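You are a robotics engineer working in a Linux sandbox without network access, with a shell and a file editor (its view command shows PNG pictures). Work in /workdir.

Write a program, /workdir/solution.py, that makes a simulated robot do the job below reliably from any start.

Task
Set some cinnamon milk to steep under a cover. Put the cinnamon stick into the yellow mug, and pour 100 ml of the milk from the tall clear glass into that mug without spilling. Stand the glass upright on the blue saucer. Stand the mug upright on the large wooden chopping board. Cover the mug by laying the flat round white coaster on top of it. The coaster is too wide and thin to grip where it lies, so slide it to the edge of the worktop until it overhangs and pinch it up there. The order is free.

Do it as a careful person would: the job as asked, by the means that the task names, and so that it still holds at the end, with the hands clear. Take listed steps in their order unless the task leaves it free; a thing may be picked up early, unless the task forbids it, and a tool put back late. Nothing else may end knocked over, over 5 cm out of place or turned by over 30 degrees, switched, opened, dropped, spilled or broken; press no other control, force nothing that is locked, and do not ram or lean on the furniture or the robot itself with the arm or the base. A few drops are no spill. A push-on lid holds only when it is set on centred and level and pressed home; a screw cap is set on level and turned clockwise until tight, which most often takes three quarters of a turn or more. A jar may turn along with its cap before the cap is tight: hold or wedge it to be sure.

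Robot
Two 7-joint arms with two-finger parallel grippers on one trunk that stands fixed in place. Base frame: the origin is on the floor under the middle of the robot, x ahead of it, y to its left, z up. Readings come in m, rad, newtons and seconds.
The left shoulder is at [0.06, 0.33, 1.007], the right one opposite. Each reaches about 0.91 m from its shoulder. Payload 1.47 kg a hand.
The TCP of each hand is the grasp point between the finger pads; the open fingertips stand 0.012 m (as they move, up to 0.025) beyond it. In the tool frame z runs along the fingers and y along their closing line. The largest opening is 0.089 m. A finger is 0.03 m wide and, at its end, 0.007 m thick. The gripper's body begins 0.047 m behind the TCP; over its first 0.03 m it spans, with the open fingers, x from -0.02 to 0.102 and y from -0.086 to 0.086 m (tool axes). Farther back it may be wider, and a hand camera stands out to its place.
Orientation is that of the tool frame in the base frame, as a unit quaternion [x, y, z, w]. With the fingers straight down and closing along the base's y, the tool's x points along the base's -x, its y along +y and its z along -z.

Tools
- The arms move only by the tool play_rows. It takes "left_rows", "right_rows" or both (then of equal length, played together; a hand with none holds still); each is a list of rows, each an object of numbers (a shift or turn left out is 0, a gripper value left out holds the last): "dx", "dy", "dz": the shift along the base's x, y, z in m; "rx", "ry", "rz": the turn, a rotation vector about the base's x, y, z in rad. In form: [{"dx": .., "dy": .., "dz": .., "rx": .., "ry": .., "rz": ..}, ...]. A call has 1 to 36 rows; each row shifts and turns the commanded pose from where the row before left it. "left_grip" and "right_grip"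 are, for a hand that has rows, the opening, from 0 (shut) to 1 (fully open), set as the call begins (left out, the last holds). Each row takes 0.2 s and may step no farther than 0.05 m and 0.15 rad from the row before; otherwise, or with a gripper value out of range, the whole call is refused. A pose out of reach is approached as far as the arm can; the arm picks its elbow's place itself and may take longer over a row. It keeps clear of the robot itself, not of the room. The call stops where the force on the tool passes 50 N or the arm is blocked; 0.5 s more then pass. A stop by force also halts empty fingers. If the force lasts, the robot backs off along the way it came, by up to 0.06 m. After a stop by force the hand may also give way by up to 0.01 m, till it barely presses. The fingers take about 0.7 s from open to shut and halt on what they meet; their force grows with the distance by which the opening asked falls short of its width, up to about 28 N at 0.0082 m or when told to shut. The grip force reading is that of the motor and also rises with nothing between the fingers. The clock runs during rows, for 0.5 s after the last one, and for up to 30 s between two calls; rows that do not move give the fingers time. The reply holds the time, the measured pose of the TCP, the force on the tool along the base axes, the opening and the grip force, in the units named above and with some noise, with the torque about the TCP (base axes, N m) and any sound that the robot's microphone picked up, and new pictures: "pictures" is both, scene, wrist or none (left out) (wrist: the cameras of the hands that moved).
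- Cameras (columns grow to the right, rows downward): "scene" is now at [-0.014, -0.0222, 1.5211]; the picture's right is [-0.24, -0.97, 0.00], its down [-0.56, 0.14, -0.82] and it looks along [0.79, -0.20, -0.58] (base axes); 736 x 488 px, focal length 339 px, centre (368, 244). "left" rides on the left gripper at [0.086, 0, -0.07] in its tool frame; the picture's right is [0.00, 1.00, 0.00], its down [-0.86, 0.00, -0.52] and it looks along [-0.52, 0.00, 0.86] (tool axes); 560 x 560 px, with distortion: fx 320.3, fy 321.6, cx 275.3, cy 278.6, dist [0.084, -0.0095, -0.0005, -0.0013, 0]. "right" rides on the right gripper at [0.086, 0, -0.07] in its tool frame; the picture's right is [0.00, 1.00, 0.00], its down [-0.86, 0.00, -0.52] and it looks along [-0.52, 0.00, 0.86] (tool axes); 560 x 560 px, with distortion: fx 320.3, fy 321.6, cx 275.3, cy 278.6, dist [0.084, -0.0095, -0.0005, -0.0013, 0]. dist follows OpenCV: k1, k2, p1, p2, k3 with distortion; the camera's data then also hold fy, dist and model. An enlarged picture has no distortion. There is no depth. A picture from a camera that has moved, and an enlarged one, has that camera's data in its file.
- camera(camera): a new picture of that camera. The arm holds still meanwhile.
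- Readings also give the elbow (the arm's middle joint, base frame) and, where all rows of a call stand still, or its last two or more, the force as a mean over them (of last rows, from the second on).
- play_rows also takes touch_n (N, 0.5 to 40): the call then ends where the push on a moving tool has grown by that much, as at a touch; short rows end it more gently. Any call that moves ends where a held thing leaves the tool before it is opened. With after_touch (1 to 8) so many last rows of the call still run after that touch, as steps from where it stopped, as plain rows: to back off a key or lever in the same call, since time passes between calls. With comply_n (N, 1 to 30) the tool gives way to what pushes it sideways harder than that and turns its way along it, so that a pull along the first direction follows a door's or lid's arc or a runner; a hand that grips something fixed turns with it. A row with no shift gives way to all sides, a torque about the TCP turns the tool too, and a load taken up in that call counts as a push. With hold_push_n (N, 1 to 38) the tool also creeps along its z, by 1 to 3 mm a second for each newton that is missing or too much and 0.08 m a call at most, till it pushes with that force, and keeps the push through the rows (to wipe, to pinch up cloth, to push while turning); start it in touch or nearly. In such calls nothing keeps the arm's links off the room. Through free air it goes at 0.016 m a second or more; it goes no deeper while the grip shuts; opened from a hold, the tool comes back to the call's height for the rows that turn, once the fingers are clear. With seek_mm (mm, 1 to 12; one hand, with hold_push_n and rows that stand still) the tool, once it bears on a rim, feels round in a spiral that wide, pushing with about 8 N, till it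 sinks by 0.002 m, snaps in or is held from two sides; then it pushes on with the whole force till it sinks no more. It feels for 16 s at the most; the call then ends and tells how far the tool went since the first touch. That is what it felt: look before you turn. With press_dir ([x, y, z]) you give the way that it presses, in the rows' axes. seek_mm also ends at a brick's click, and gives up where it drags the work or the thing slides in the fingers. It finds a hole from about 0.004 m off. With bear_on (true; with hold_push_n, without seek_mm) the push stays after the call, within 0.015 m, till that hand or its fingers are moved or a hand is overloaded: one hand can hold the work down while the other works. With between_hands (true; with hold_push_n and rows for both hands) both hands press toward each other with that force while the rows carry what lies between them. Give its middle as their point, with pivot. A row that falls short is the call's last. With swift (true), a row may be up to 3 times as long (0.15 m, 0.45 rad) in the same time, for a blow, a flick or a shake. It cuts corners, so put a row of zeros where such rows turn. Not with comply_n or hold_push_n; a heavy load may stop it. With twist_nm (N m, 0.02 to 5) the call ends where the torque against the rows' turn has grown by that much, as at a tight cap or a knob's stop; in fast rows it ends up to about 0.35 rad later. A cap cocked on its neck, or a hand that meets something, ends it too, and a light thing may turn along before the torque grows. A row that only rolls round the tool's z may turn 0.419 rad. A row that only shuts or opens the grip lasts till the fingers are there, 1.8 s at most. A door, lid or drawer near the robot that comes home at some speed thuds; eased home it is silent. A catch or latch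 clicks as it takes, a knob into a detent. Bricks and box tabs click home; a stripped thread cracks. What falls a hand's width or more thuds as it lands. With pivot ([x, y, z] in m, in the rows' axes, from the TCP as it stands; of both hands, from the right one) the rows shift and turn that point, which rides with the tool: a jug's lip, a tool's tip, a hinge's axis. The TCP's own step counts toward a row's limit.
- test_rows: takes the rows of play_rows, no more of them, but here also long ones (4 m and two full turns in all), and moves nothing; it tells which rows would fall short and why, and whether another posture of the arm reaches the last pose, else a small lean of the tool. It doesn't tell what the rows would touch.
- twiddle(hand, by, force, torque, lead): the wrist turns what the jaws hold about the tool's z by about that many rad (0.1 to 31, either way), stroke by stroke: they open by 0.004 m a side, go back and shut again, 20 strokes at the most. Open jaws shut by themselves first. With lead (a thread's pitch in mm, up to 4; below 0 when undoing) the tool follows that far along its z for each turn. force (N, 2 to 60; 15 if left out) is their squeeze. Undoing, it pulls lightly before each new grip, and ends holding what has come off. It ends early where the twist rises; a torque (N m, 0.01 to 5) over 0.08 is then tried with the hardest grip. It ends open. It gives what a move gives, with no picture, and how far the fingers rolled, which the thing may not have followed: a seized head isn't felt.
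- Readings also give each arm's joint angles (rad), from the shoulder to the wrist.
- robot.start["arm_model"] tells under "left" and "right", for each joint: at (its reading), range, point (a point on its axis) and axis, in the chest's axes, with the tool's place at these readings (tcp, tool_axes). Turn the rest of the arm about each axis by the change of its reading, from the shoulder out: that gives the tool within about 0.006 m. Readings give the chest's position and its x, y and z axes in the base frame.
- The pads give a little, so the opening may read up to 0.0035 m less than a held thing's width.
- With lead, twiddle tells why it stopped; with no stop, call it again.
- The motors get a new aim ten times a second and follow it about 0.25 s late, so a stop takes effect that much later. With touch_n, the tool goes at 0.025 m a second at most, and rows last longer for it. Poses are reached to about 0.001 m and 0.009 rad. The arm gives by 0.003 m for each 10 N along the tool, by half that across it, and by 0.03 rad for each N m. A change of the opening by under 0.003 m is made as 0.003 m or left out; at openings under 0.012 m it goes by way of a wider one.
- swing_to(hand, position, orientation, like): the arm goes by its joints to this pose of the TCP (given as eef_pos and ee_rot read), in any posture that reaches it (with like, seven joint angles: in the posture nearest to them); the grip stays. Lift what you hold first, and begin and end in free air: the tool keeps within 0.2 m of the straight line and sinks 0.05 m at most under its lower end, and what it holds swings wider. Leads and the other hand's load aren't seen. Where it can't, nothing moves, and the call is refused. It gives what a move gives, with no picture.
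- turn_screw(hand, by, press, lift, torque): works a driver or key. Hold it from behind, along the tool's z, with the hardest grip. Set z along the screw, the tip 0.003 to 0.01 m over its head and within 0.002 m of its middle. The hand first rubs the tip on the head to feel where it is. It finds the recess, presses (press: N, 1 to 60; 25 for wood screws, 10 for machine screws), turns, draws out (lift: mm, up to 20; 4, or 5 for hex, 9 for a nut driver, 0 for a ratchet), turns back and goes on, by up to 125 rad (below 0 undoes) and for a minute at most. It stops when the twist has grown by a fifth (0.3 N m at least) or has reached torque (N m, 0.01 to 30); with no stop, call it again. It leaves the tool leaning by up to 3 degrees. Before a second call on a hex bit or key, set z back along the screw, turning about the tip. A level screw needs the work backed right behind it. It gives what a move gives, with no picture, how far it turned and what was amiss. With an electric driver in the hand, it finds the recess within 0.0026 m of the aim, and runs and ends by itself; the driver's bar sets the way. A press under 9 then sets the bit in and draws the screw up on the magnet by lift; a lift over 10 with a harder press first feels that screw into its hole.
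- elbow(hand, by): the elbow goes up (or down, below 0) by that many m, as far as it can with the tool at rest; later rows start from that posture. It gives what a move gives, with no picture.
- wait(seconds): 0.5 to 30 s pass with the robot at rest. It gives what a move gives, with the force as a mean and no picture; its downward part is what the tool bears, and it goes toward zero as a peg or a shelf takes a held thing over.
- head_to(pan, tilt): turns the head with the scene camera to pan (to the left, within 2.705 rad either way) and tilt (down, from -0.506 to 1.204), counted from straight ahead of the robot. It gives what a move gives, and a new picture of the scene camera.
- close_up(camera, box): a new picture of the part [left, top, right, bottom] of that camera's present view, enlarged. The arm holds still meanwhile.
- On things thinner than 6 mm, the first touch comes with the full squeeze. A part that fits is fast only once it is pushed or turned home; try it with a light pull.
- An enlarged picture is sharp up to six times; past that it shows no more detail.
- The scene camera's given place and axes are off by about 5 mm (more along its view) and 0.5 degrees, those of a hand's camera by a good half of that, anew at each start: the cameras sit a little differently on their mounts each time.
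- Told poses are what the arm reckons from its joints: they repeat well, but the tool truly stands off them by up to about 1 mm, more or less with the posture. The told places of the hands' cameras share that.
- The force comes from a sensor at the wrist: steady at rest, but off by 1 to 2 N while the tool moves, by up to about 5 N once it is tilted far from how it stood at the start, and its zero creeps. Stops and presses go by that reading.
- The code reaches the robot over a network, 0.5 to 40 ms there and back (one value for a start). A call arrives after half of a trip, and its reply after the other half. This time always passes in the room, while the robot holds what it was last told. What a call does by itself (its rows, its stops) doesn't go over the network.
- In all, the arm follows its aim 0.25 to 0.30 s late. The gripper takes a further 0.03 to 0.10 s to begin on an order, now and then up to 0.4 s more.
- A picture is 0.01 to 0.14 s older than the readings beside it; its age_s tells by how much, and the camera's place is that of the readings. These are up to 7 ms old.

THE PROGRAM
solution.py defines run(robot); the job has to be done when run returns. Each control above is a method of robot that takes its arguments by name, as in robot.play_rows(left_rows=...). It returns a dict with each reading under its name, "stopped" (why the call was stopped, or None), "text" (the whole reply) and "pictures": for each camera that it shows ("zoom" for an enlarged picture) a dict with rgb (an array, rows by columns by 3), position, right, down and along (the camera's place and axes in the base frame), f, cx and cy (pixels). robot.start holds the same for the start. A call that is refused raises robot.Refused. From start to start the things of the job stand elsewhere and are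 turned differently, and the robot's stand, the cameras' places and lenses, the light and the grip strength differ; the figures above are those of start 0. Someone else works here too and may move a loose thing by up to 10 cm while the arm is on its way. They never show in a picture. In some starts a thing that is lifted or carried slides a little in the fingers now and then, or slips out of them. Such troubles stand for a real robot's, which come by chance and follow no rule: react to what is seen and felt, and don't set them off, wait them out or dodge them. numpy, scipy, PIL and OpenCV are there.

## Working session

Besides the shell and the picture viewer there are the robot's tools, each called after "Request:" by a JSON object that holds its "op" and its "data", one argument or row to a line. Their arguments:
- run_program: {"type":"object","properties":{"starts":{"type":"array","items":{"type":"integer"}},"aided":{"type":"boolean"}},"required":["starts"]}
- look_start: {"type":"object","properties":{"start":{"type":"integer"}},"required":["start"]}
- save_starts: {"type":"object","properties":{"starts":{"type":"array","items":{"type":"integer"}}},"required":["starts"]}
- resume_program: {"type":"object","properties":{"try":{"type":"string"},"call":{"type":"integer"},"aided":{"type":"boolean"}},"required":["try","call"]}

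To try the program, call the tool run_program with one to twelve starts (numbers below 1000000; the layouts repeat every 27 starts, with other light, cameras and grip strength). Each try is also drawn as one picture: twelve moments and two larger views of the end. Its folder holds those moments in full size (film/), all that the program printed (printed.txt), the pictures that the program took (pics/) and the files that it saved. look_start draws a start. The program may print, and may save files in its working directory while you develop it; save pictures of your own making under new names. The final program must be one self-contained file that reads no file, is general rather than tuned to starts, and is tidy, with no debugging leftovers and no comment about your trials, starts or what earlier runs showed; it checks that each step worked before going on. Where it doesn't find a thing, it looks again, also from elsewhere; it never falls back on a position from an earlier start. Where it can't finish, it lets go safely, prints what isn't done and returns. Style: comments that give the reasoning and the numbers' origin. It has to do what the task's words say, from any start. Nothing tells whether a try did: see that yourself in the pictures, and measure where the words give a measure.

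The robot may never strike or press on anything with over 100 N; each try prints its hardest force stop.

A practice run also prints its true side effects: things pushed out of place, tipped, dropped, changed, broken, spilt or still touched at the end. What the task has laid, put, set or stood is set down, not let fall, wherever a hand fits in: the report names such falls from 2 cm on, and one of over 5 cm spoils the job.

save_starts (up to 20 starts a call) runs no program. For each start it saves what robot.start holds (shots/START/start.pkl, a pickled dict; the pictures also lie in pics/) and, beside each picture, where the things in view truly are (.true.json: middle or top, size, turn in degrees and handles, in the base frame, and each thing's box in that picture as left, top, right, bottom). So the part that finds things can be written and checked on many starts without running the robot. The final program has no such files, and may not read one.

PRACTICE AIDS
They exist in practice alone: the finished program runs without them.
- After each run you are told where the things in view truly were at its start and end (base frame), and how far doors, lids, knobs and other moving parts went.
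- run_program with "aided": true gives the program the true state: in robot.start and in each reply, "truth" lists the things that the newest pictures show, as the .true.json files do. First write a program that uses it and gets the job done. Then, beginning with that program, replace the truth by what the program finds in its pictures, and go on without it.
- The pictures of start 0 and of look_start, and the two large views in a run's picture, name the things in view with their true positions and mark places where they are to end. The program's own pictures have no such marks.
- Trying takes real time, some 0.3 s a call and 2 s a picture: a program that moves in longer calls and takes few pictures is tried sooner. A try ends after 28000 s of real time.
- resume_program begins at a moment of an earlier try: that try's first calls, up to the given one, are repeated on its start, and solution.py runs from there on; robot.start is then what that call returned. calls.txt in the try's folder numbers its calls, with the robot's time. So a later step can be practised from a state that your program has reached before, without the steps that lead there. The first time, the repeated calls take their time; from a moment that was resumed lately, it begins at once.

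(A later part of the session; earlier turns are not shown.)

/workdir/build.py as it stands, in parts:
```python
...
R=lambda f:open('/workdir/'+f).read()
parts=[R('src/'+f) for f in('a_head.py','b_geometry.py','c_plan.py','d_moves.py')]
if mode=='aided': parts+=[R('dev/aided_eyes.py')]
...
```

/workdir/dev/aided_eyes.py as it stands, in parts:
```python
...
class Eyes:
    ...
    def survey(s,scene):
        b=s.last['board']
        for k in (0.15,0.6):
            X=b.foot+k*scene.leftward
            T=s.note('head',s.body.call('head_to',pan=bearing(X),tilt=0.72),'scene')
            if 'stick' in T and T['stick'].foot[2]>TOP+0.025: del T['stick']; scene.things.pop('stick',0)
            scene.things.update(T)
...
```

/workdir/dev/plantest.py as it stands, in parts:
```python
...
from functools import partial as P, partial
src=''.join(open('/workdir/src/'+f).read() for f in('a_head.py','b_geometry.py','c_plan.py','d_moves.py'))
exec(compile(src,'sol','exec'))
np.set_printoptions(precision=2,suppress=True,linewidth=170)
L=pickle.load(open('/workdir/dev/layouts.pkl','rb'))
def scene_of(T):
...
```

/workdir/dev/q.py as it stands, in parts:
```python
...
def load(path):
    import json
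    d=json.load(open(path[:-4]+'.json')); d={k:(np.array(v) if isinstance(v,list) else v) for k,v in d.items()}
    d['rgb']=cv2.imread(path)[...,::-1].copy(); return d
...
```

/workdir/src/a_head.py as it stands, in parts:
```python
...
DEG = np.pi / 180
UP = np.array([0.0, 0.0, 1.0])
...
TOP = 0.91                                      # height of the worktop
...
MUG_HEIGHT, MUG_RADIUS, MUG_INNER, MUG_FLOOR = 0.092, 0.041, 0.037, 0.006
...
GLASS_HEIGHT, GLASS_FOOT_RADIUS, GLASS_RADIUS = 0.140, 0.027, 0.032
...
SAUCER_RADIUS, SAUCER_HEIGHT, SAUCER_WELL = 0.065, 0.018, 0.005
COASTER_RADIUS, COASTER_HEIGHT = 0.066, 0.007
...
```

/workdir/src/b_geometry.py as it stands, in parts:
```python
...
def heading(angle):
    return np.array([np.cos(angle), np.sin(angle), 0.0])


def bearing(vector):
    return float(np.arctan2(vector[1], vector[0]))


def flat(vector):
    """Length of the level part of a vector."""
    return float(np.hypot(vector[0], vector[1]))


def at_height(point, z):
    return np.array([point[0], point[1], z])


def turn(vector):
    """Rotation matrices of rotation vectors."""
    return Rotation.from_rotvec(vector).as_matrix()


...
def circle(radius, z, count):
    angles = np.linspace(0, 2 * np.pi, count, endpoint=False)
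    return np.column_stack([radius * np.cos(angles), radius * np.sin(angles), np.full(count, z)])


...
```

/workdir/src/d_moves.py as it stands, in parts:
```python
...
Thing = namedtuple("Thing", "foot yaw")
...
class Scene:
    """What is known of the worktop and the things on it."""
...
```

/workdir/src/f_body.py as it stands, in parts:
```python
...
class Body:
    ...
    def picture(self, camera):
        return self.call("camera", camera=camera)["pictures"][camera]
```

Request:
{"op": "run_program", "data": {
  "starts": [0,1,3,5,6,9,18,23],
  "aided": true
}}

```text
start 0: the program ran to its end; ended at 235 s after 107 calls; force stops 0; side effects: none; picture: runs/017_start0/film.png
truly, at the start (base frame, m): cinnamon stick middle [0.726, -0.132, 0.915], turned 39.0 degrees; yellow mug middle [0.73, -0.339, 0.956], turned 99.0 degrees; tall glass middle [0.78, 0.113, 0.98], turned 17.0 degrees; saucer middle [0.555, 0.144, 0.919], turned -108.0 degrees; large chopping board top [0.715, -0.585, 0.928], turned 0.0 degrees; coaster middle [0.536, -0.153, 0.913], turned 73.0 degrees
truly, at the end (base frame, m): cinnamon stick middle [0.656, -0.586, 0.964], turned 130.0 degrees; yellow mug middle [0.653, -0.567, 0.974], turned 99.0 degrees; tall glass middle [0.556, 0.144, 0.986], turned 40.0 degrees; saucer middle [0.555, 0.144, 0.919], turned -107.0 degrees; coaster middle [0.536, -0.153, 0.913], turned 73.0 degrees
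truly, parts that move: island top drawer slides from 0 (shut) to 430 (open) mm: 0 at the start, 0 to 0 on the way, 0 at the end
neither arm has a clear way

start 1: the program ran to its end; ended at 295 s after 143 calls; force stops 0; side effects: none; picture: runs/017_start1/film.png
truly, at the start (base frame, m): cinnamon stick middle [0.564, 0.344, 0.915], turned 24.0 degrees; yellow mug middle [0.732, 0.154, 0.956], turned 84.0 degrees; tall glass middle [0.712, 0.396, 0.98], turned 106.0 degrees; saucer middle [0.544, 0.568, 0.919], turned -177.0 degrees; large chopping board top [0.715, -0.085, 0.928], turned 0.0 degrees; coaster middle [0.59, 0.194, 0.913], turned -78.0 degrees
truly, at the end (base frame, m): yellow mug middle [0.617, -0.018, 0.974], turned 85.0 degrees; tall glass middle [0.543, 0.568, 0.986], turned 125.0 degrees; saucer middle [0.544, 0.568, 0.919], turned -177.0 degrees; coaster middle [0.617, -0.035, 1.024], turned -87.0 degrees
truly, parts that move: island cupboard door turns from 0 (shut) to 105 (open) degrees: 0 at the start, 0 to 0 on the way, 0 at the end

start 3: the program ran to its end; ended at 345 s after 180 calls; force stops 0; side effects: none; picture: runs/017_start3/film.png
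truly, at the start (base frame, m): cinnamon stick middle [0.532, 0.188, 0.915], turned -111.0 degrees; yellow mug middle [0.779, 0.25, 0.956], turned 0.0 degrees; tall glass middle [0.713, 0.637, 0.98], turned -170.0 degrees; saucer middle [0.533, 0.497, 0.919], turned -92.0 degrees; large chopping board top [0.715, -0.035, 0.928], turned 0.0 degrees; coaster middle [0.638, 0.257, 0.913], turned 89.0 degrees
truly, at the end (base frame, m): yellow mug middle [0.632, 0.015, 0.974], turned 0.0 degrees; tall glass middle [0.532, 0.497, 0.986], turned 110.0 degrees; saucer middle [0.533, 0.497, 0.919], turned -91.0 degrees; coaster middle [0.614, 0.015, 1.024], turned 58.0 degrees
truly, parts that move: island top drawer slides from 0 (shut) to 430 (open) mm: 0 at the start, 0 to 0 on the way, 0 at the end; island cupboard door turns from 0 (shut) to 105 (open) degrees: 0 at the start, 0 to 0 on the way, 0 at the end
the glass has slid in the fingers

start 5: the program ran to its end; ended at 279 s after 139 calls; force stops 0; side effects: none; picture: runs/017_start5/film.png
truly, at the start (base frame, m): cinnamon stick middle [0.54, 0.47, 0.915], turned -61.0 degrees; yellow mug middle [0.74, 0.268, 0.956], turned -51.0 degrees; tall glass middle [0.569, 0.67, 0.98], turned -107.0 degrees; saucer middle [0.29, 0.475, 0.919], turned 177.0 degrees; large chopping board top [0.919, 0.092, 0.928], turned 45.0 degrees; coaster middle [0.622, 0.198, 0.913], turned 45.0 degrees
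truly, at the end (base frame, m): yellow mug middle [0.822, 0.041, 0.974], turned -58.0 degrees; saucer middle [0.29, 0.475, 0.919], turned 177.0 degrees; coaster middle [0.814, 0.056, 1.024], turned 10.0 degrees
truly, parts that move: island cupboard door turns from 0 (shut) to 105 (open) degrees: 0 at the start, 0 to 0 on the way, 0 at the end

start 6: the program ran to its end; ended at 329 s after 170 calls; force stops 0; side effects: none; picture: runs/017_start6/film.png
truly, at the start (base frame, m): cinnamon stick middle [0.711, -0.286, 0.915], turned -69.0 degrees; yellow mug middle [0.692, -0.409, 0.956], turned -45.0 degrees; tall glass middle [0.814, -0.016, 0.98], turned -87.0 degrees; saucer middle [0.755, -0.172, 0.919], turned -124.0 degrees; large chopping board top [0.446, -0.566, 0.928], turned -45.0 degrees; coaster middle [0.568, -0.231, 0.913], turned -56.0 degrees
truly, at the end (base frame, m): yellow mug middle [0.489, -0.626, 0.974], turned -91.0 degrees; tall glass middle [0.757, -0.171, 0.986], turned -98.0 degrees; saucer middle [0.755, -0.172, 0.919], turned -124.0 degrees; large chopping board top [0.446, -0.566, 0.928], turned -45.0 degrees; coaster middle [0.49, -0.609, 1.024], turned -93.0 degrees
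truly, parts that move: island top drawer slides from 0 (shut) to 430 (open) mm: 0 at the start, 0 to 0 on the way, 0 at the end
the mug has slid in the fingers

start 9: the program ran to its end; ended at 275 s after 140 calls; force stops 0; side effects: none; picture: runs/017_start9/film.png
truly, at the start (base frame, m): cinnamon stick middle [0.654, 0.327, 0.915], turned 146.0 degrees; yellow mug middle [0.779, 0.2, 0.956], turned 0.0 degrees; tall glass middle [0.63, 0.449, 0.98], turned 127.0 degrees; saucer middle [0.672, 0.613, 0.919], turned -152.0 degrees; large chopping board top [0.715, -0.085, 0.928], turned 0.0 degrees; coaster middle [0.559, 0.194, 0.913], turned 148.0 degrees
truly, at the end (base frame, m): yellow mug middle [0.632, -0.035, 0.974], turned -1.0 degrees; tall glass middle [0.674, 0.612, 0.986], turned 129.0 degrees; saucer middle [0.672, 0.613, 0.919], turned -152.0 degrees; coaster middle [0.614, -0.034, 1.024], turned 141.0 degrees
truly, parts that move: island top drawer slides from 0 (shut) to 430 (open) mm: 0 at the start, 0 to 0 on the way, 0 at the end; island cupboard door turns from 0 (shut) to 105 (open) degrees: 0 at the start, 0 to 0 on the way, 0 at the end

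start 18: the program crashed; ended at 1 s after 1 calls; force stops 0; side effects: none; picture: runs/017_start18/film.png
truly, at the start (base frame, m): cinnamon stick middle [0.724, -0.02, 0.915], turned -152.0 degrees; yellow mug middle [0.73, -0.331, 0.956], turned -81.0 degrees; tall glass middle [0.713, -0.16, 0.98], turned 20.0 degrees; saucer middle [0.56, -0.009, 0.919], turned 117.0 degrees; coaster middle [0.582, -0.274, 0.913], turned 6.0 degrees
truly, at the end (base frame, m): cinnamon stick middle [0.724, -0.02, 0.915], turned -152.0 degrees; yellow mug middle [0.73, -0.331, 0.956], turned -81.0 degrees; tall glass middle [0.713, -0.16, 0.98], turned 20.0 degrees; saucer middle [0.56, -0.009, 0.919], turned 117.0 degrees; coaster middle [0.582, -0.274, 0.913], turned 6.0 degrees
Traceback (most recent call last):
  File "solution.py", line 1324, in run
    Job(robot).do()
    ~~~^^^^^^^
  File "solution.py", line 976, in __init__
    self.scene = self.eyes.find_worktop()
                 ~~~~~~~~~~~~~~~~~~~~~~^^
  File "solution.py", line 839, in find_worktop
    b=T['board']; return Scene(b.yaw,b.foot@heading(b.yaw)-0.25)
      ~^^^^^^^^^
KeyError: 'board'

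start 23: the program ran to its end; ended at 338 s after 176 calls; force stops 0; side effects: none; picture: runs/017_start23/film.png
truly, at the start (base frame, m): cinnamon stick middle [0.662, -0.195, 0.915], turned 4.0 degrees; yellow mug middle [0.779, -0.3, 0.956], turned 0.0 degrees; tall glass middle [0.565, 0.0, 0.98], turned 101.0 degrees; saucer middle [0.631, 0.138, 0.919], turned -149.0 degrees; large chopping board top [0.715, -0.585, 0.928], turned 0.0 degrees; coaster middle [0.526, -0.297, 0.913], turned -174.0 degrees
truly, at the end (base frame, m): cinnamon stick middle [0.654, -0.583, 0.964], turned -165.0 degrees; yellow mug middle [0.67, -0.59, 0.974], turned -24.0 degrees; tall glass middle [0.632, 0.139, 0.986], turned 118.0 degrees; saucer middle [0.631, 0.138, 0.919], turned -149.0 degrees; coaster middle [0.655, -0.584, 1.024], turned 133.0 degrees
truly, parts that move: island top drawer slides from 0 (shut) to 430 (open) mm: 0 at the start, 0 to 0 on the way, 0 at the end
the mug has slid in the fingers
```

```bash
cd /workdir; for s in 0 1 3 5 6 9 23; do echo "== $s"; grep -v -E "^(begin|grip|stood|press|laid|stick|drawn|STEP (sl|co|st))" runs/017_start$s/trace.txt | cut -c1-130; done
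```

```text
== 0
STEP mug_to_board 12.7
convey mug False 44.0 [0.0, 0.2, -2.1] 25.4
STEP pour_milk 55.1
convey glass False 108.9 [0.1, 0.3, -3.3] 28.0
convey glass False 177.0 [0.0, -0.2, -2.0] 27.4
== 1
STEP mug_to_board 12.3
convey mug False 41.2 [1.0, 2.2, -1.5] 22.6
STEP pour_milk 52.5
convey glass False 98.4 [-0.6, -1.7, -1.8] 24.3
convey glass False 164.8 [1.1, 3.5, -2.4] 25.2
  off at coaster [0.003 0.001 0.   ]
== 3
STEP mug_to_board 12.6
convey mug False 46.8 [0.3, -2.2, -1.8] 19.7
STEP pour_milk 57.8
convey glass True 84.0 [0.4, -4.1, 1.8] 1.0
  held glass slide [-0.0003 -0.     -0.0319] tilt 0 model 0.0 w 0.0608 t 85.5
convey glass True 86.8 [0.5, -3.6, 1.7] 19.8
convey glass True 89.6 [0.6, -3.1, -1.9] 20.0
convey glass False 94.8 [0.3, -3.0, -2.0] 20.0
STEP pour_milk 114.7
convey glass False 163.2 [0.7, -3.3, -2.3] 16.4
  held glass slide [ 0.0008  0.0008 -0.0067] tilt 0 model 0.1 w 0.0567 t 163.2
convey glass False 218.4 [0.8, -3.1, -1.6] 17.3
  off at coaster [0.002 0.001 0.   ]
== 5
STEP mug_to_board 13.1
convey mug False 45.7 [-0.1, 0.2, -2.9] 23.7
STEP pour_milk 56.3
convey glass False 104.5 [-0.1, 0.3, -3.8] 23.0
convey glass False 169.7 [-0.1, -0.3, -3.2] 22.3
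  off at coaster [0.0023 0.0013 0.    ]
== 6
STEP mug_to_board 12.5
convey mug True 36.6 [-2.9, 0.1, 1.6] 24.8
  held mug slide [-0.0128  0.0012 -0.0377] tilt 1 model 0.3 w 0.0783 t 38.1
convey mug False 42.1 [-1.9, 0.4, -3.2] 25.2
STEP mug_to_board 62.9
convey mug False 97.6 [-2.0, -0.2, -3.9] 23.8
STEP pour_milk 108.8
convey glass False 158.8 [-1.8, 0.6, -4.2] 26.1
  held glass slide [ 0.0024 -0.0002 -0.0005] tilt 59 model 60.1 w 0.0567 t 175.5
  held glass slide [ 0.0032  0.0001 -0.0009] tilt 73 model 73.9 w 0.0567 t 185.1
  held glass slide [0.0026 0.0003 0.    ] tilt 54 model 55.2 w 0.0567 t 190.0
  held glass slide [ 0.0027  0.0002 -0.0007] tilt 2 model 0.4 w 0.0567 t 196.2
  held glass slide [ 0.0027  0.0002 -0.0007] tilt 2 model 0.4 w 0.0567 t 196.2
convey glass False 215.4 [-1.5, 0.8, -2.8] 27.1
  held glass slide [ 0.0004 -0.0004  0.0006] tilt 2 model 0.4 w 0.0567 t 215.4
  off at glass [0.002 0.001 0.001]
  off at coaster [ 0.0023 -0.0023  0.    ]
== 9
STEP mug_to_board 11.5
convey mug False 43.7 [0.7, 0.4, -3.2] 24.4
STEP pour_milk 54.8
convey glass False 97.3 [-0.7, -0.2, -4.2] 27.4
convey glass False 159.8 [0.1, -0.1, -3.3] 27.3
  off at glass [ 0.002 -0.001  0.001]
  off at coaster [0.003 0.002 0.   ]
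== 23
STEP mug_to_board 12.0
convey mug True 39.1 [-0.1, 0.3, 0.1] 0.1
  held mug slide [-0.0055 -0.0014 -0.0179] tilt 2 model 0.4 w 0.0787 t 40.6
  held mug slide [0. 0. 0.] tilt 2 model 0.4 w 0.0787 t 40.6
convey mug True 42.0 [0.2, 0.2, -1.7] 19.0
convey mug True 44.6 [0.0, -0.2, -1.9] 18.7
convey mug False 49.3 [0.3, 0.1, -3.3] 19.0
  held mug slide [ 0.0006 -0.0005 -0.0004] tilt 2 model 0.2 w 0.0787 t 49.3
  off at mug [-0.0043  0.0005 -0.    ]
STEP mug_to_board 67.9
convey mug False 98.7 [0.2, -0.2, -3.2] 19.2
  held mug slide [-0.0011 -0.0004 -0.0032] tilt 2 model 0.1 w 0.0787 t 98.7
  off at mug [-0.001   0.0021 -0.    ]
STEP pour_milk 109.5
convey glass False 155.6 [0.2, -0.2, -4.3] 20.1
convey glass False 220.3 [0.0, -0.2, -3.3] 20.2
  off at coaster [ 0.008 -0.021  0.   ]
```

```bash
cd /workdir/src && cat > e1_view.py <<'EOF'
# ---------------------------------------------------------------------------------------------
# Pictures
# ---------------------------------------------------------------------------------------------

class View:
    """A picture with its camera's place and lens."""

    def __init__(self, picture, shift=0.0):
        self.rgb = picture["rgb"].astype(np.float32)
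        self.axes = np.array([picture["right"], picture["down"], picture["along"]], float)
        self.position = np.array(picture["position"], float) + shift
        self.focal = np.array([picture["f"], picture.get("fy", picture["f"])], float)
        self.centre = np.array([picture["cx"], picture["cy"]], float)
        self.distortion = picture.get("dist", (0.0,) * 5)
        self.size = np.array(self.rgb.shape[1::-1])

    def project(self, points):
        """Pixel places of points; those beside or behind the camera land far outside the picture."""
        local = (points - self.position) @ self.axes.T
        depth = np.maximum(local[..., 2], 1e-6)
        x, y = np.clip(local[..., 0] / depth, -1.7, 1.7), np.clip(local[..., 1] / depth, -1.7, 1.7)
        k1, k2, p1, p2, k3 = self.distortion
        r = x * x + y * y
        gain = 1 + r * (k1 + r * (k2 + r * k3))
        return self.centre + self.focal * np.stack([x * gain + 2 * p1 * x * y + p2 * (r + 2 * x * x),
                                                    y * gain + 2 * p2 * x * y + p1 * (r + 2 * y * y)], -1)

    def shows(self, pixels, margin=3):
        return np.all((pixels > margin) & (pixels < self.size - margin), axis=-1)

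    def sample(self, image, pixels):
        """Values of an image at a two-dimensional array of pixel places."""
        # The camera's data count from the picture's corner, OpenCV from the first pixel's middle.
        return cv2.remap(image, (pixels - 0.5).astype(np.float32), None, cv2.INTER_LINEAR,
                         borderMode=cv2.BORDER_REPLICATE)


class Patch:
    """A level grid of points, onto which pictures are laid as if seen from straight above."""

    def __init__(self, middle, yaw, half_sizes, cell):
        self.cell, self.yaw = cell, yaw
        along, across = (np.arange(-int(half / cell), int(half / cell) + 1) * cell for half in half_sizes)
        self.points = (at_height(middle, 0) + along[:, None, None] * heading(yaw)
                       + across[None, :, None] * heading(yaw + np.pi / 2))

    def seen_in(self, view, z):
        """The picture on this grid at a height, and which cells the picture covers."""
        pixels = view.project(self.points + UP * z)
        # Where a cell spans several pixels, they are averaged first.
        span = self.cell * view.focal[0] / np.linalg.norm(self.points.mean((0, 1)) + UP * z - view.position)
        return view.sample(cv2.GaussianBlur(view.rgb, (0, 0), max(0.5, 0.4 * span)), pixels), view.shows(pixels)


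EOF
cat > ../dev/vis.py <<'EOF'
import sys,pickle,glob,time,numpy as np
import os
files=['a_head.py','b_geometry.py','c_plan.py','d_moves.py']+sorted(f for f in os.listdir('/workdir/src') if f.startswith('e') and f.endswith('.py'))
for f in files: exec(compile(open('/workdir/src/'+f).read(),'/workdir/src/'+f,'exec'))
np.set_printoptions(precision=4,suppress=True,linewidth=170)
def trace(*a): pass
NAMES={'board':'large chopping board','mug':'yellow mug','glass':'tall glass','saucer':'saucer','coaster':'coaster','stick':'cinnamon stick'}
def true_things(truth):
    out={}
    for t in truth or []:
        for n,k in NAMES.items():
            if t['name']==k:
                y=np.radians(t['yaw'])
                if n=='board': c=at_height(t.get('top',t.get('centre')),TOP)
                else:
                    c=np.array(t['centre'],float); c[2]-=t['size'][2]/2
                    if n=='mug': c-=0.0175*heading(y)
                out[n]=Thing(c,y)
    return out
def looks(pattern,tags=None,name=None):
    for f in sorted(glob.glob('/workdir/runs/'+pattern+'/looks.pkl')):
        with open(f,'rb') as h:
            i=0
            while True:
                try: r=pickle.load(h)
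                except EOFError: break
                i+=1
                if (tags and r['tag'] not in tags) or (name and r.get('name')!=name): continue
                r['pic']['rgb']=cv2.imdecode(r['pic']['rgb'],1); r['run']=f.split('/')[-2]; r['id']=r['run'].replace('_start','_')+':%d'%i; r['T']=true_things(r['truth'])
                yield r
def sheet(ims,cols,H,out='/workdir/v/a.png',labels=None):
    o=[]
    for i,im in enumerate(ims):
        im=np.clip(im,0,255).astype(np.uint8)
        if im.ndim==2: im=np.dstack([im]*3)
        s=H/im.shape[0]; im=np.ascontiguousarray(cv2.resize(im,(int(im.shape[1]*s),H),interpolation=cv2.INTER_AREA if s<1 else cv2.INTER_CUBIC)[...,::-1])
        if labels: cv2.putText(im,str(labels[i]),(3,12),0,0.4,(0,0,0),3);cv2.putText(im,str(labels[i]),(3,12),0,0.4,(0,255,255),1)
        o.append(im)
    rows=[np.hstack(o[i:i+cols]) for i in range(0,len(o),cols)]; W=max(r.shape[1] for r in rows)
    cv2.imwrite(out,np.vstack([np.pad(r,((0,0),(0,W-r.shape[1]),(0,0))) for r in rows]))
L=pickle.load(open('/workdir/dev/layouts.pkl','rb'))
def true_scene(s):
    T=true_things(L[s%27].values()); b=T['board']; sc=Scene(b.yaw,b.foot@heading(b.yaw)-0.25); return sc,T
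EOF
cd ../dev; cat > t1.py <<'EOF'
from vis import *
ims=[];S=[0,1,2,5,6,10,12,17,18,21,23,26]
for s in S:
    st=pickle.load(open(f'/workdir/shots/{s}/start.pkl','rb'))
    im,ok=Patch((0.5,0,0),0,(0.6,0.9),0.005).seen_in(View(st['pictures']['scene']),TOP)
    ims.append((im*ok[...,None])[::-1,::-1])
sheet(ims,4,220,labels=S)
EOF
python t1.py
```

```text
(no output)
```

View /workdir/v/a.png

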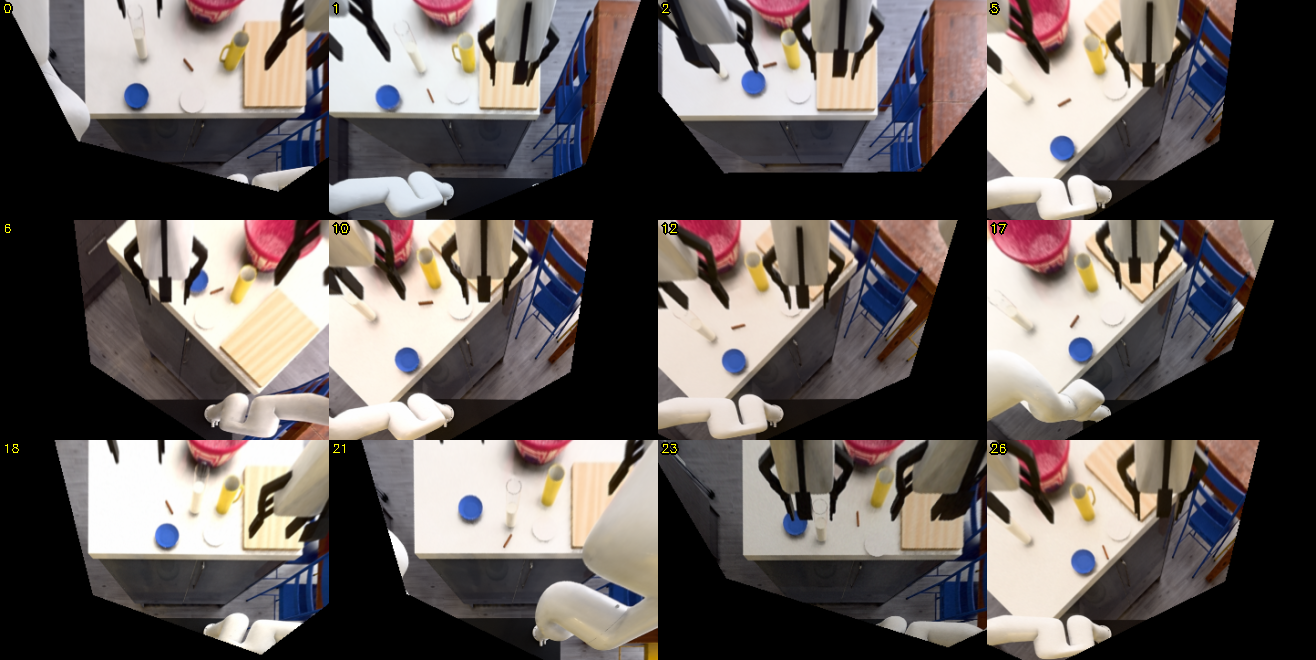

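```bash
cd /workdir/src && cat > e2_find.py <<'EOF'
# Colours are compared as logarithms of ratios, which the light's strength does not change.
# The 12 added to each keeps the grain of dark parts from counting as colour.

def lightness(rgb):
    return np.log(rgb.mean(-1) + 12)


def yellowness(rgb):
    """About 0.05 for the worktop, 0.3 for the board, and 0.5 to 1.5 for the mug."""
    return np.log((np.minimum(rgb[..., 0], rgb[..., 1]) + 12) / (rgb[..., 2] + 12))


def warmth(rgb):
    """About 0.4 for the board, 1 for the stick, and -1 for the saucer."""
    return np.log((rgb[..., 0] + 12) / (rgb[..., 2] + 12))


def edges(channel, covered, faintest):
    """Slopes along both axes, scaled so that any edge well above the grain has length one."""
    smooth = cv2.GaussianBlur(channel, (0, 0), 0.8)
    slopes = np.stack(np.gradient(smooth), -1) * covered[..., None]
    squares = (slopes ** 2).sum(-1)
    grain = max(faintest, 2 * np.sqrt(np.median(squares[covered]))) if covered.any() else faintest
    return (slopes / np.sqrt(squares + grain ** 2)[..., None]).astype(np.float32)


def correlate(image, kernel):
    return cv2.filter2D(image.astype(np.float32), -1, kernel.astype(np.float32), borderType=cv2.BORDER_CONSTANT)


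def polar_grid(radius, cell):
    steps = np.arange(-int(radius / cell) - 4, int(radius / cell) + 5) * cell
    return np.hypot(steps[:, None], steps), np.arctan2(steps, steps[:, None])


def ring_match(slopes, covered, radius, cell, rising=None, arc=None):
    """For each cell, how well edges run round it at a radius: 1 is perfect, 0 is chance.

    "rising" tells whether the channel grows outward there; without it any step or line counts.
    "arc" limits the match to the half that faces that direction.
    """
    distance, angle = polar_grid(radius, cell)
    weight = np.exp(-0.5 * ((distance - radius) / max(cell, 0.001)) ** 2)
    if arc is not None:
        weight *= np.cos(angle - arc) > 0
    weight /= weight.sum()
    a, b = slopes[..., 0], slopes[..., 1]
    if rising is None:
        match = correlate(a * a - b * b, weight * np.cos(2 * angle)) + correlate(2 * a * b, weight * np.sin(2 * angle))
    else:
        match = (correlate(a, weight * np.cos(angle)) + correlate(b, weight * np.sin(angle))) * (1 if rising else -1)
    # A ring cut by the picture's border is judged by the part in view, if that is over a half.
    return match / np.maximum(correlate(covered, weight), 0.6)


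def band_mean(image, covered, inner, outer, cell):
    """For each cell, the image's mean between two radii round it."""
    distance, _ = polar_grid(outer, cell)
    band = (distance >= inner) & (distance <= outer)
    return correlate(image * covered, band / band.sum()) / np.maximum(correlate(covered, band / band.sum()), 0.4)


def ramp(values, low, high):
    return np.clip((values - low) / (high - low), 0, 1)


def saucer_match(view, patch, z):
    rgb, covered = patch.seen_in(view, z + SAUCER_HEIGHT - 0.001)
    blue = -warmth(rgb)
    rim = ring_match(edges(blue, covered, 0.06), covered, SAUCER_RADIUS, patch.cell, rising=False)
    return rim * ramp(band_mean(blue > 0.35, covered, 0.04, 0.06, patch.cell), 0.15, 0.4)


def mug_match(view, patch, z):
    """The mug is white inside, so its rim is a yellow ring whichever way one looks at it."""
    rgb, covered = patch.seen_in(view, z + MUG_HEIGHT)
    yellow = yellowness(rgb)
    inner = ring_match(edges(yellow, covered, 0.04), covered, MUG_INNER, patch.cell, rising=True)
    excess = (band_mean(yellow, covered, MUG_INNER, MUG_RADIUS, patch.cell)
              - band_mean(yellow, covered, 0, MUG_INNER - 0.006, patch.cell))
    return inner * ramp(excess, 0.08, 0.25)


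def coaster_match(view, patch, z):
    """White on white, the coaster shows only by the thin line of its edge."""
    rgb, covered = patch.seen_in(view, z + COASTER_HEIGHT - 0.002)
    light = lightness(rgb)
    edge = ring_match(edges(light, covered, 0.003), covered, COASTER_RADIUS, patch.cell)
    pale = (np.abs(warmth(rgb)) < 0.45) & (light > np.percentile(light, 90) - 0.6)
    return edge * ramp(band_mean(pale, covered, 0, 0.06, patch.cell), 0.45, 0.7)


def glass_match(view, patch, z):
    """The clear glass shows by the ring of its rim and the near half of its foot."""
    rgb, covered = patch.seen_in(view, z + GLASS_HEIGHT)
    rim = ring_match(edges(lightness(rgb), covered, 0.004), covered, GLASS_RADIUS - 0.001, patch.cell)
    rgb, covered = patch.seen_in(view, z + 0.001)
    near = bearing(view.position - patch.points.mean((0, 1))) - patch.yaw
    foot = ring_match(edges(lightness(rgb), covered, 0.004), covered, GLASS_FOOT_RADIUS, 1.0 * patch.cell, arc=near)
    return 0.7 * rim + 0.3 * foot


ROUND_THINGS = {"saucer": saucer_match, "mug": mug_match, "coaster": coaster_match, "glass": glass_match}


def peak(match, patch):
    """The place and value of a map's highest point, between the cells."""
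    row, column = np.unravel_index(np.argmax(match), match.shape)
    around = np.s_[max(row - 2, 0):row + 3, max(column - 2, 0):column + 3]
    weight = np.maximum(match[around] - 0.8 * match[row, column], 0) + 1e-9
    return np.average(patch.points[around], axis=(0, 1), weights=weight), float(match[row, column])


def front_edge(view, z, patch, facings):
    """The longest straight line with light behind it and dark before it: (facing, distance, length)."""
    rgb, covered = patch.seen_in(view, z)
    slopes = edges(lightness(rgb), covered, 0.15)
    strong = (slopes ** 2).sum(-1) > 0.1
    slopes, points = slopes[strong] @ turn(UP * patch.yaw)[:2, :2].T, patch.points[strong]
    best = (0.0, 0.0, 0.0)
    for facing in facings:
        votes = np.maximum(slopes @ heading(facing)[:2], 0) ** 6
        distances = points @ heading(facing)
        sums, bins = np.histogram(distances, np.arange(0.2, 0.9, patch.cell), weights=votes)
        sums = np.convolve(sums, (0.25, 0.5, 0.25), "same")
        near = np.abs(distances - bins[np.argmax(sums)] - patch.cell / 2) < 2.5 * patch.cell
        if sums.max() * patch.cell > best[2]:
            best = facing, float(np.average(distances[near], weights=votes[near])), sums.max() * patch.cell
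    return best


EOF
cd ../dev; cat > t1.py <<'EOF'
from vis import *
for s in range(30):
    st=pickle.load(open(f'/workdir/shots/{s}/start.pkl','rb')); sc,T=true_scene(s)
    f,d,l=front_edge(View(st['pictures']['scene']),TOP-0.04,Patch((0.5,0,0),0,(0.5,0.9),0.005),np.arange(-70,70,0.5)*DEG)
    print('%d: %.1f %.0f %.2f'%(s,(f-sc.facing)/DEG,(d-sc.edge)*1000,l),end=' | ')
print()
for f in sorted(glob.glob('../runs/01[23]_start*/survey.pkl')):
    s=int(f.split('start')[1].split('/')[0]); pics,_=pickle.load(open(f,'rb')); sc,T=true_scene(s); o='%2d '%s; t0=time.time()
    for n,fn in ROUND_THINGS.items():
        best=(0,0);false=0
        for k,p in((0.28,pics[2]),(0.66,pics[4])):
            pa=Patch(T['board'].foot+k*sc.leftward-0.02*sc.inward,sc.facing,(0.27,0.3),0.0012); m=fn(View(p),pa,TOP)
            d=np.linalg.norm((pa.points-T[n].foot)[...,:2],axis=-1); dep=pa.points@sc.inward-sc.edge
            if d.min()<0.02:
                q,v=peak(m*(d<0.04),pa)
                if v>best[0]: best=(v,flat(q-T[n].foot))
            false=max(false,(m*(d>0.04)*(dep>0)*(dep<0.43)).max())
        o+='%s %.2f/%.2f %2.0f | '%(n[:3],best[0],false,best[1]*1000)
    print(o,'%.1fs'%(time.time()-t0))
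EOF
python t1.py
```

```text
0: 0.0 19 0.62 | 1: -0.5 16 0.52 | 2: 0.0 8 0.44 | 3: 0.0 6 0.47 | 4: 0.5 16 0.55 | 5: 0.0 7 0.41 | 6: 0.0 9 0.50 | 7: 0.0 11 0.53 | 8: -0.5 21 0.56 | 9: 0.0 16 0.55 | 10: -0.5 13 0.48 | 11: -0.5 8 0.54 | 12: 0.5 8 0.47 | 13: 0.0 0 0.59 | 14: 0.5 10 0.48 | 15: 0.0 16 0.51 | 16: 0.0 0 0.50 | 17: 0.0 5 0.38 | 18: -0.5 15 0.50 | 19: 0.0 4 0.46 | 20: 0.0 8 0.50 | 21: 0.0 19 0.46 | 22: 0.0 16 0.53 | 23: 0.0 9 0.62 | 24: 0.0 7 0.55 | 25: 0.0 14 0.51 | 26: 0.0 10 0.43 | 27: 0.5 7 0.53 | 28: 0.5 5 0.50 | 29: 0.5 12 0.56 | 
10 sau 0.64/0.15  3 | mug 0.73/0.46  6 | coa 0.52/0.37  6 | gla 0.62/0.40 10 |  0.7s
11 sau 0.92/0.12  7 | mug 0.74/0.37  8 | coa 0.67/0.33  5 | gla 0.67/0.39 10 |  0.7s
12 sau 0.64/0.16  5 | mug 0.54/0.44 10 | coa 0.60/0.32  4 | gla 0.76/0.42  8 |  0.7s
13 sau 0.94/0.15 13 | mug 0.82/0.47 12 | coa 0.65/0.30  9 | gla 0.69/0.35 11 |  0.7s
 2 sau 0.92/0.09  9 | mug 0.69/0.33 11 | coa 0.59/0.35  7 | gla 0.70/0.47 13 |  0.7s
 3 sau 0.91/0.14  7 | mug 0.55/0.32 15 | coa 0.63/0.36  8 | gla 0.67/0.42 17 |  0.7s
 4 sau 0.95/0.09  3 | mug 0.78/0.32  3 | coa 0.57/0.27  5 | gla 0.69/0.46  2 |  0.7s
 5 sau 0.45/0.08  7 | mug 0.73/0.37  5 | coa 0.68/0.35  3 | gla 0.69/0.38  5 |  0.7s
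 6 sau 0.93/0.12  5 | mug 0.76/0.36  4 | coa 0.59/0.29  1 | gla 0.73/0.44  6 |  0.8s
 7 sau 0.94/0.10  1 | mug 0.73/0.33  3 | coa 0.60/0.34  4 | gla 0.72/0.37  4 |  0.8s
 8 sau 0.96/0.11 15 | mug 0.90/0.53 16 | coa 0.63/0.25 15 | gla 0.64/0.45 22 |  0.8s
 9 sau 0.95/0.10  9 | mug 0.79/0.35  8 | coa 0.53/0.29  8 | gla 0.71/0.40 11 |  0.8s
14 sau 0.96/0.10 12 | mug 0.84/0.34 13 | coa 0.69/0.34 12 | gla 0.72/0.35 14 |  0.8s
15 sau 0.96/0.10  8 | mug 0.84/0.33  9 | coa 0.53/0.33  9 | gla 0.68/0.37 13 |  0.8s
16 sau 0.76/0.12 19 | mug 0.65/0.59 17 | coa 0.57/0.36 10 | gla 0.79/0.41 13 |  0.8s
17 sau 0.91/0.12 10 | mug 0.55/0.48 10 | coa 0.57/0.34  6 | gla 0.72/0.51  7 |  0.8s
18 sau 0.89/0.10  2 | mug 0.54/0.37  4 | coa 0.47/0.33  6 | gla 0.66/0.52  5 |  0.8s
19 sau 0.90/0.10 16 | mug 0.63/0.40 13 | coa 0.52/0.34 16 | gla 0.78/0.44 10 |  0.8s
20 sau 0.90/0.15  5 | mug 0.70/0.34  9 | coa 0.63/0.36  3 | gla 0.70/0.47  8 |  0.8s
21 sau 0.95/0.09  9 | mug 0.77/0.33 11 | coa 0.52/0.38 11 | gla 0.81/0.51 10 |  0.8s
22 sau 0.96/0.15 10 | mug 0.87/0.36 12 | coa 0.60/0.38 10 | gla 0.69/0.47 16 |  0.8s
23 sau 0.96/0.10  5 | mug 0.88/0.35  8 | coa 0.49/0.29  3 | gla 0.75/0.35  2 |  0.8s
26 sau 0.95/0.16  9 | mug 0.63/0.35  9 | coa 0.49/0.33  6 | gla 0.65/0.46 10 |  0.8s
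 9 sau 0.96/0.11  9 | mug 0.83/0.34  9 | coa 0.60/0.31  9 | gla 0.70/0.39 11 |  0.8s
```

```bash
cd /workdir/dev; cat > t2.py <<'EOF'
from vis import *
ims=[];lab=[]
for n,S in(('mug',(16,8,17,10,3)),('glass',(18,17,21,2,8)),('coaster',(18,21,26,23,10))):
  for s in S:
    f=glob.glob(f'../runs/01[23]_start{s}/survey.pkl')[0]; pics,_=pickle.load(open(f,'rb')); sc,T=true_scene(s); fn=ROUND_THINGS[n]; B=(0,);G=(0,)
    for k,p in((0.28,pics[2]),(0.66,pics[4])):
        pa=Patch(T['board'].foot+k*sc.leftward-0.02*sc.inward,sc.facing,(0.27,0.3),0.0012); m=fn(View(p),pa,TOP)
        d=np.linalg.norm((pa.points-T[n].foot)[...,:2],axis=-1); dep=pa.points@sc.inward-sc.edge
        q,v=peak(m*(d>0.04)*(dep>0)*(dep<0.43),pa)
        if v>B[0]:B=(v,q,p)
        q,v=peak(m*(d<0.04),pa)
        if v>G[0]:G=(v,q,p)
    z,r={'mug':(MUG_HEIGHT,MUG_INNER),'glass':(GLASS_HEIGHT,0.031),'coaster':(0.005,0.066)}[n]
    for v,q,p in(G,B):
        im,_=Patch(q,sc.facing,(0.1,0.1),0.001).seen_in(View(p),TOP+z); im=np.ascontiguousarray(im[::-1,::-1])
        for a in np.arange(0,6.28,0.5): cv2.circle(im,(int(100+r*1000*np.cos(a)),int(100+r*1000*np.sin(a))),1,(255,0,0),-1)
        ims.append(im);lab.append('%s %d %.2f'%(n,s,v))
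sheet(ims,10,150,labels=lab)
EOF
python t2.py
```

```text
(no output)
```

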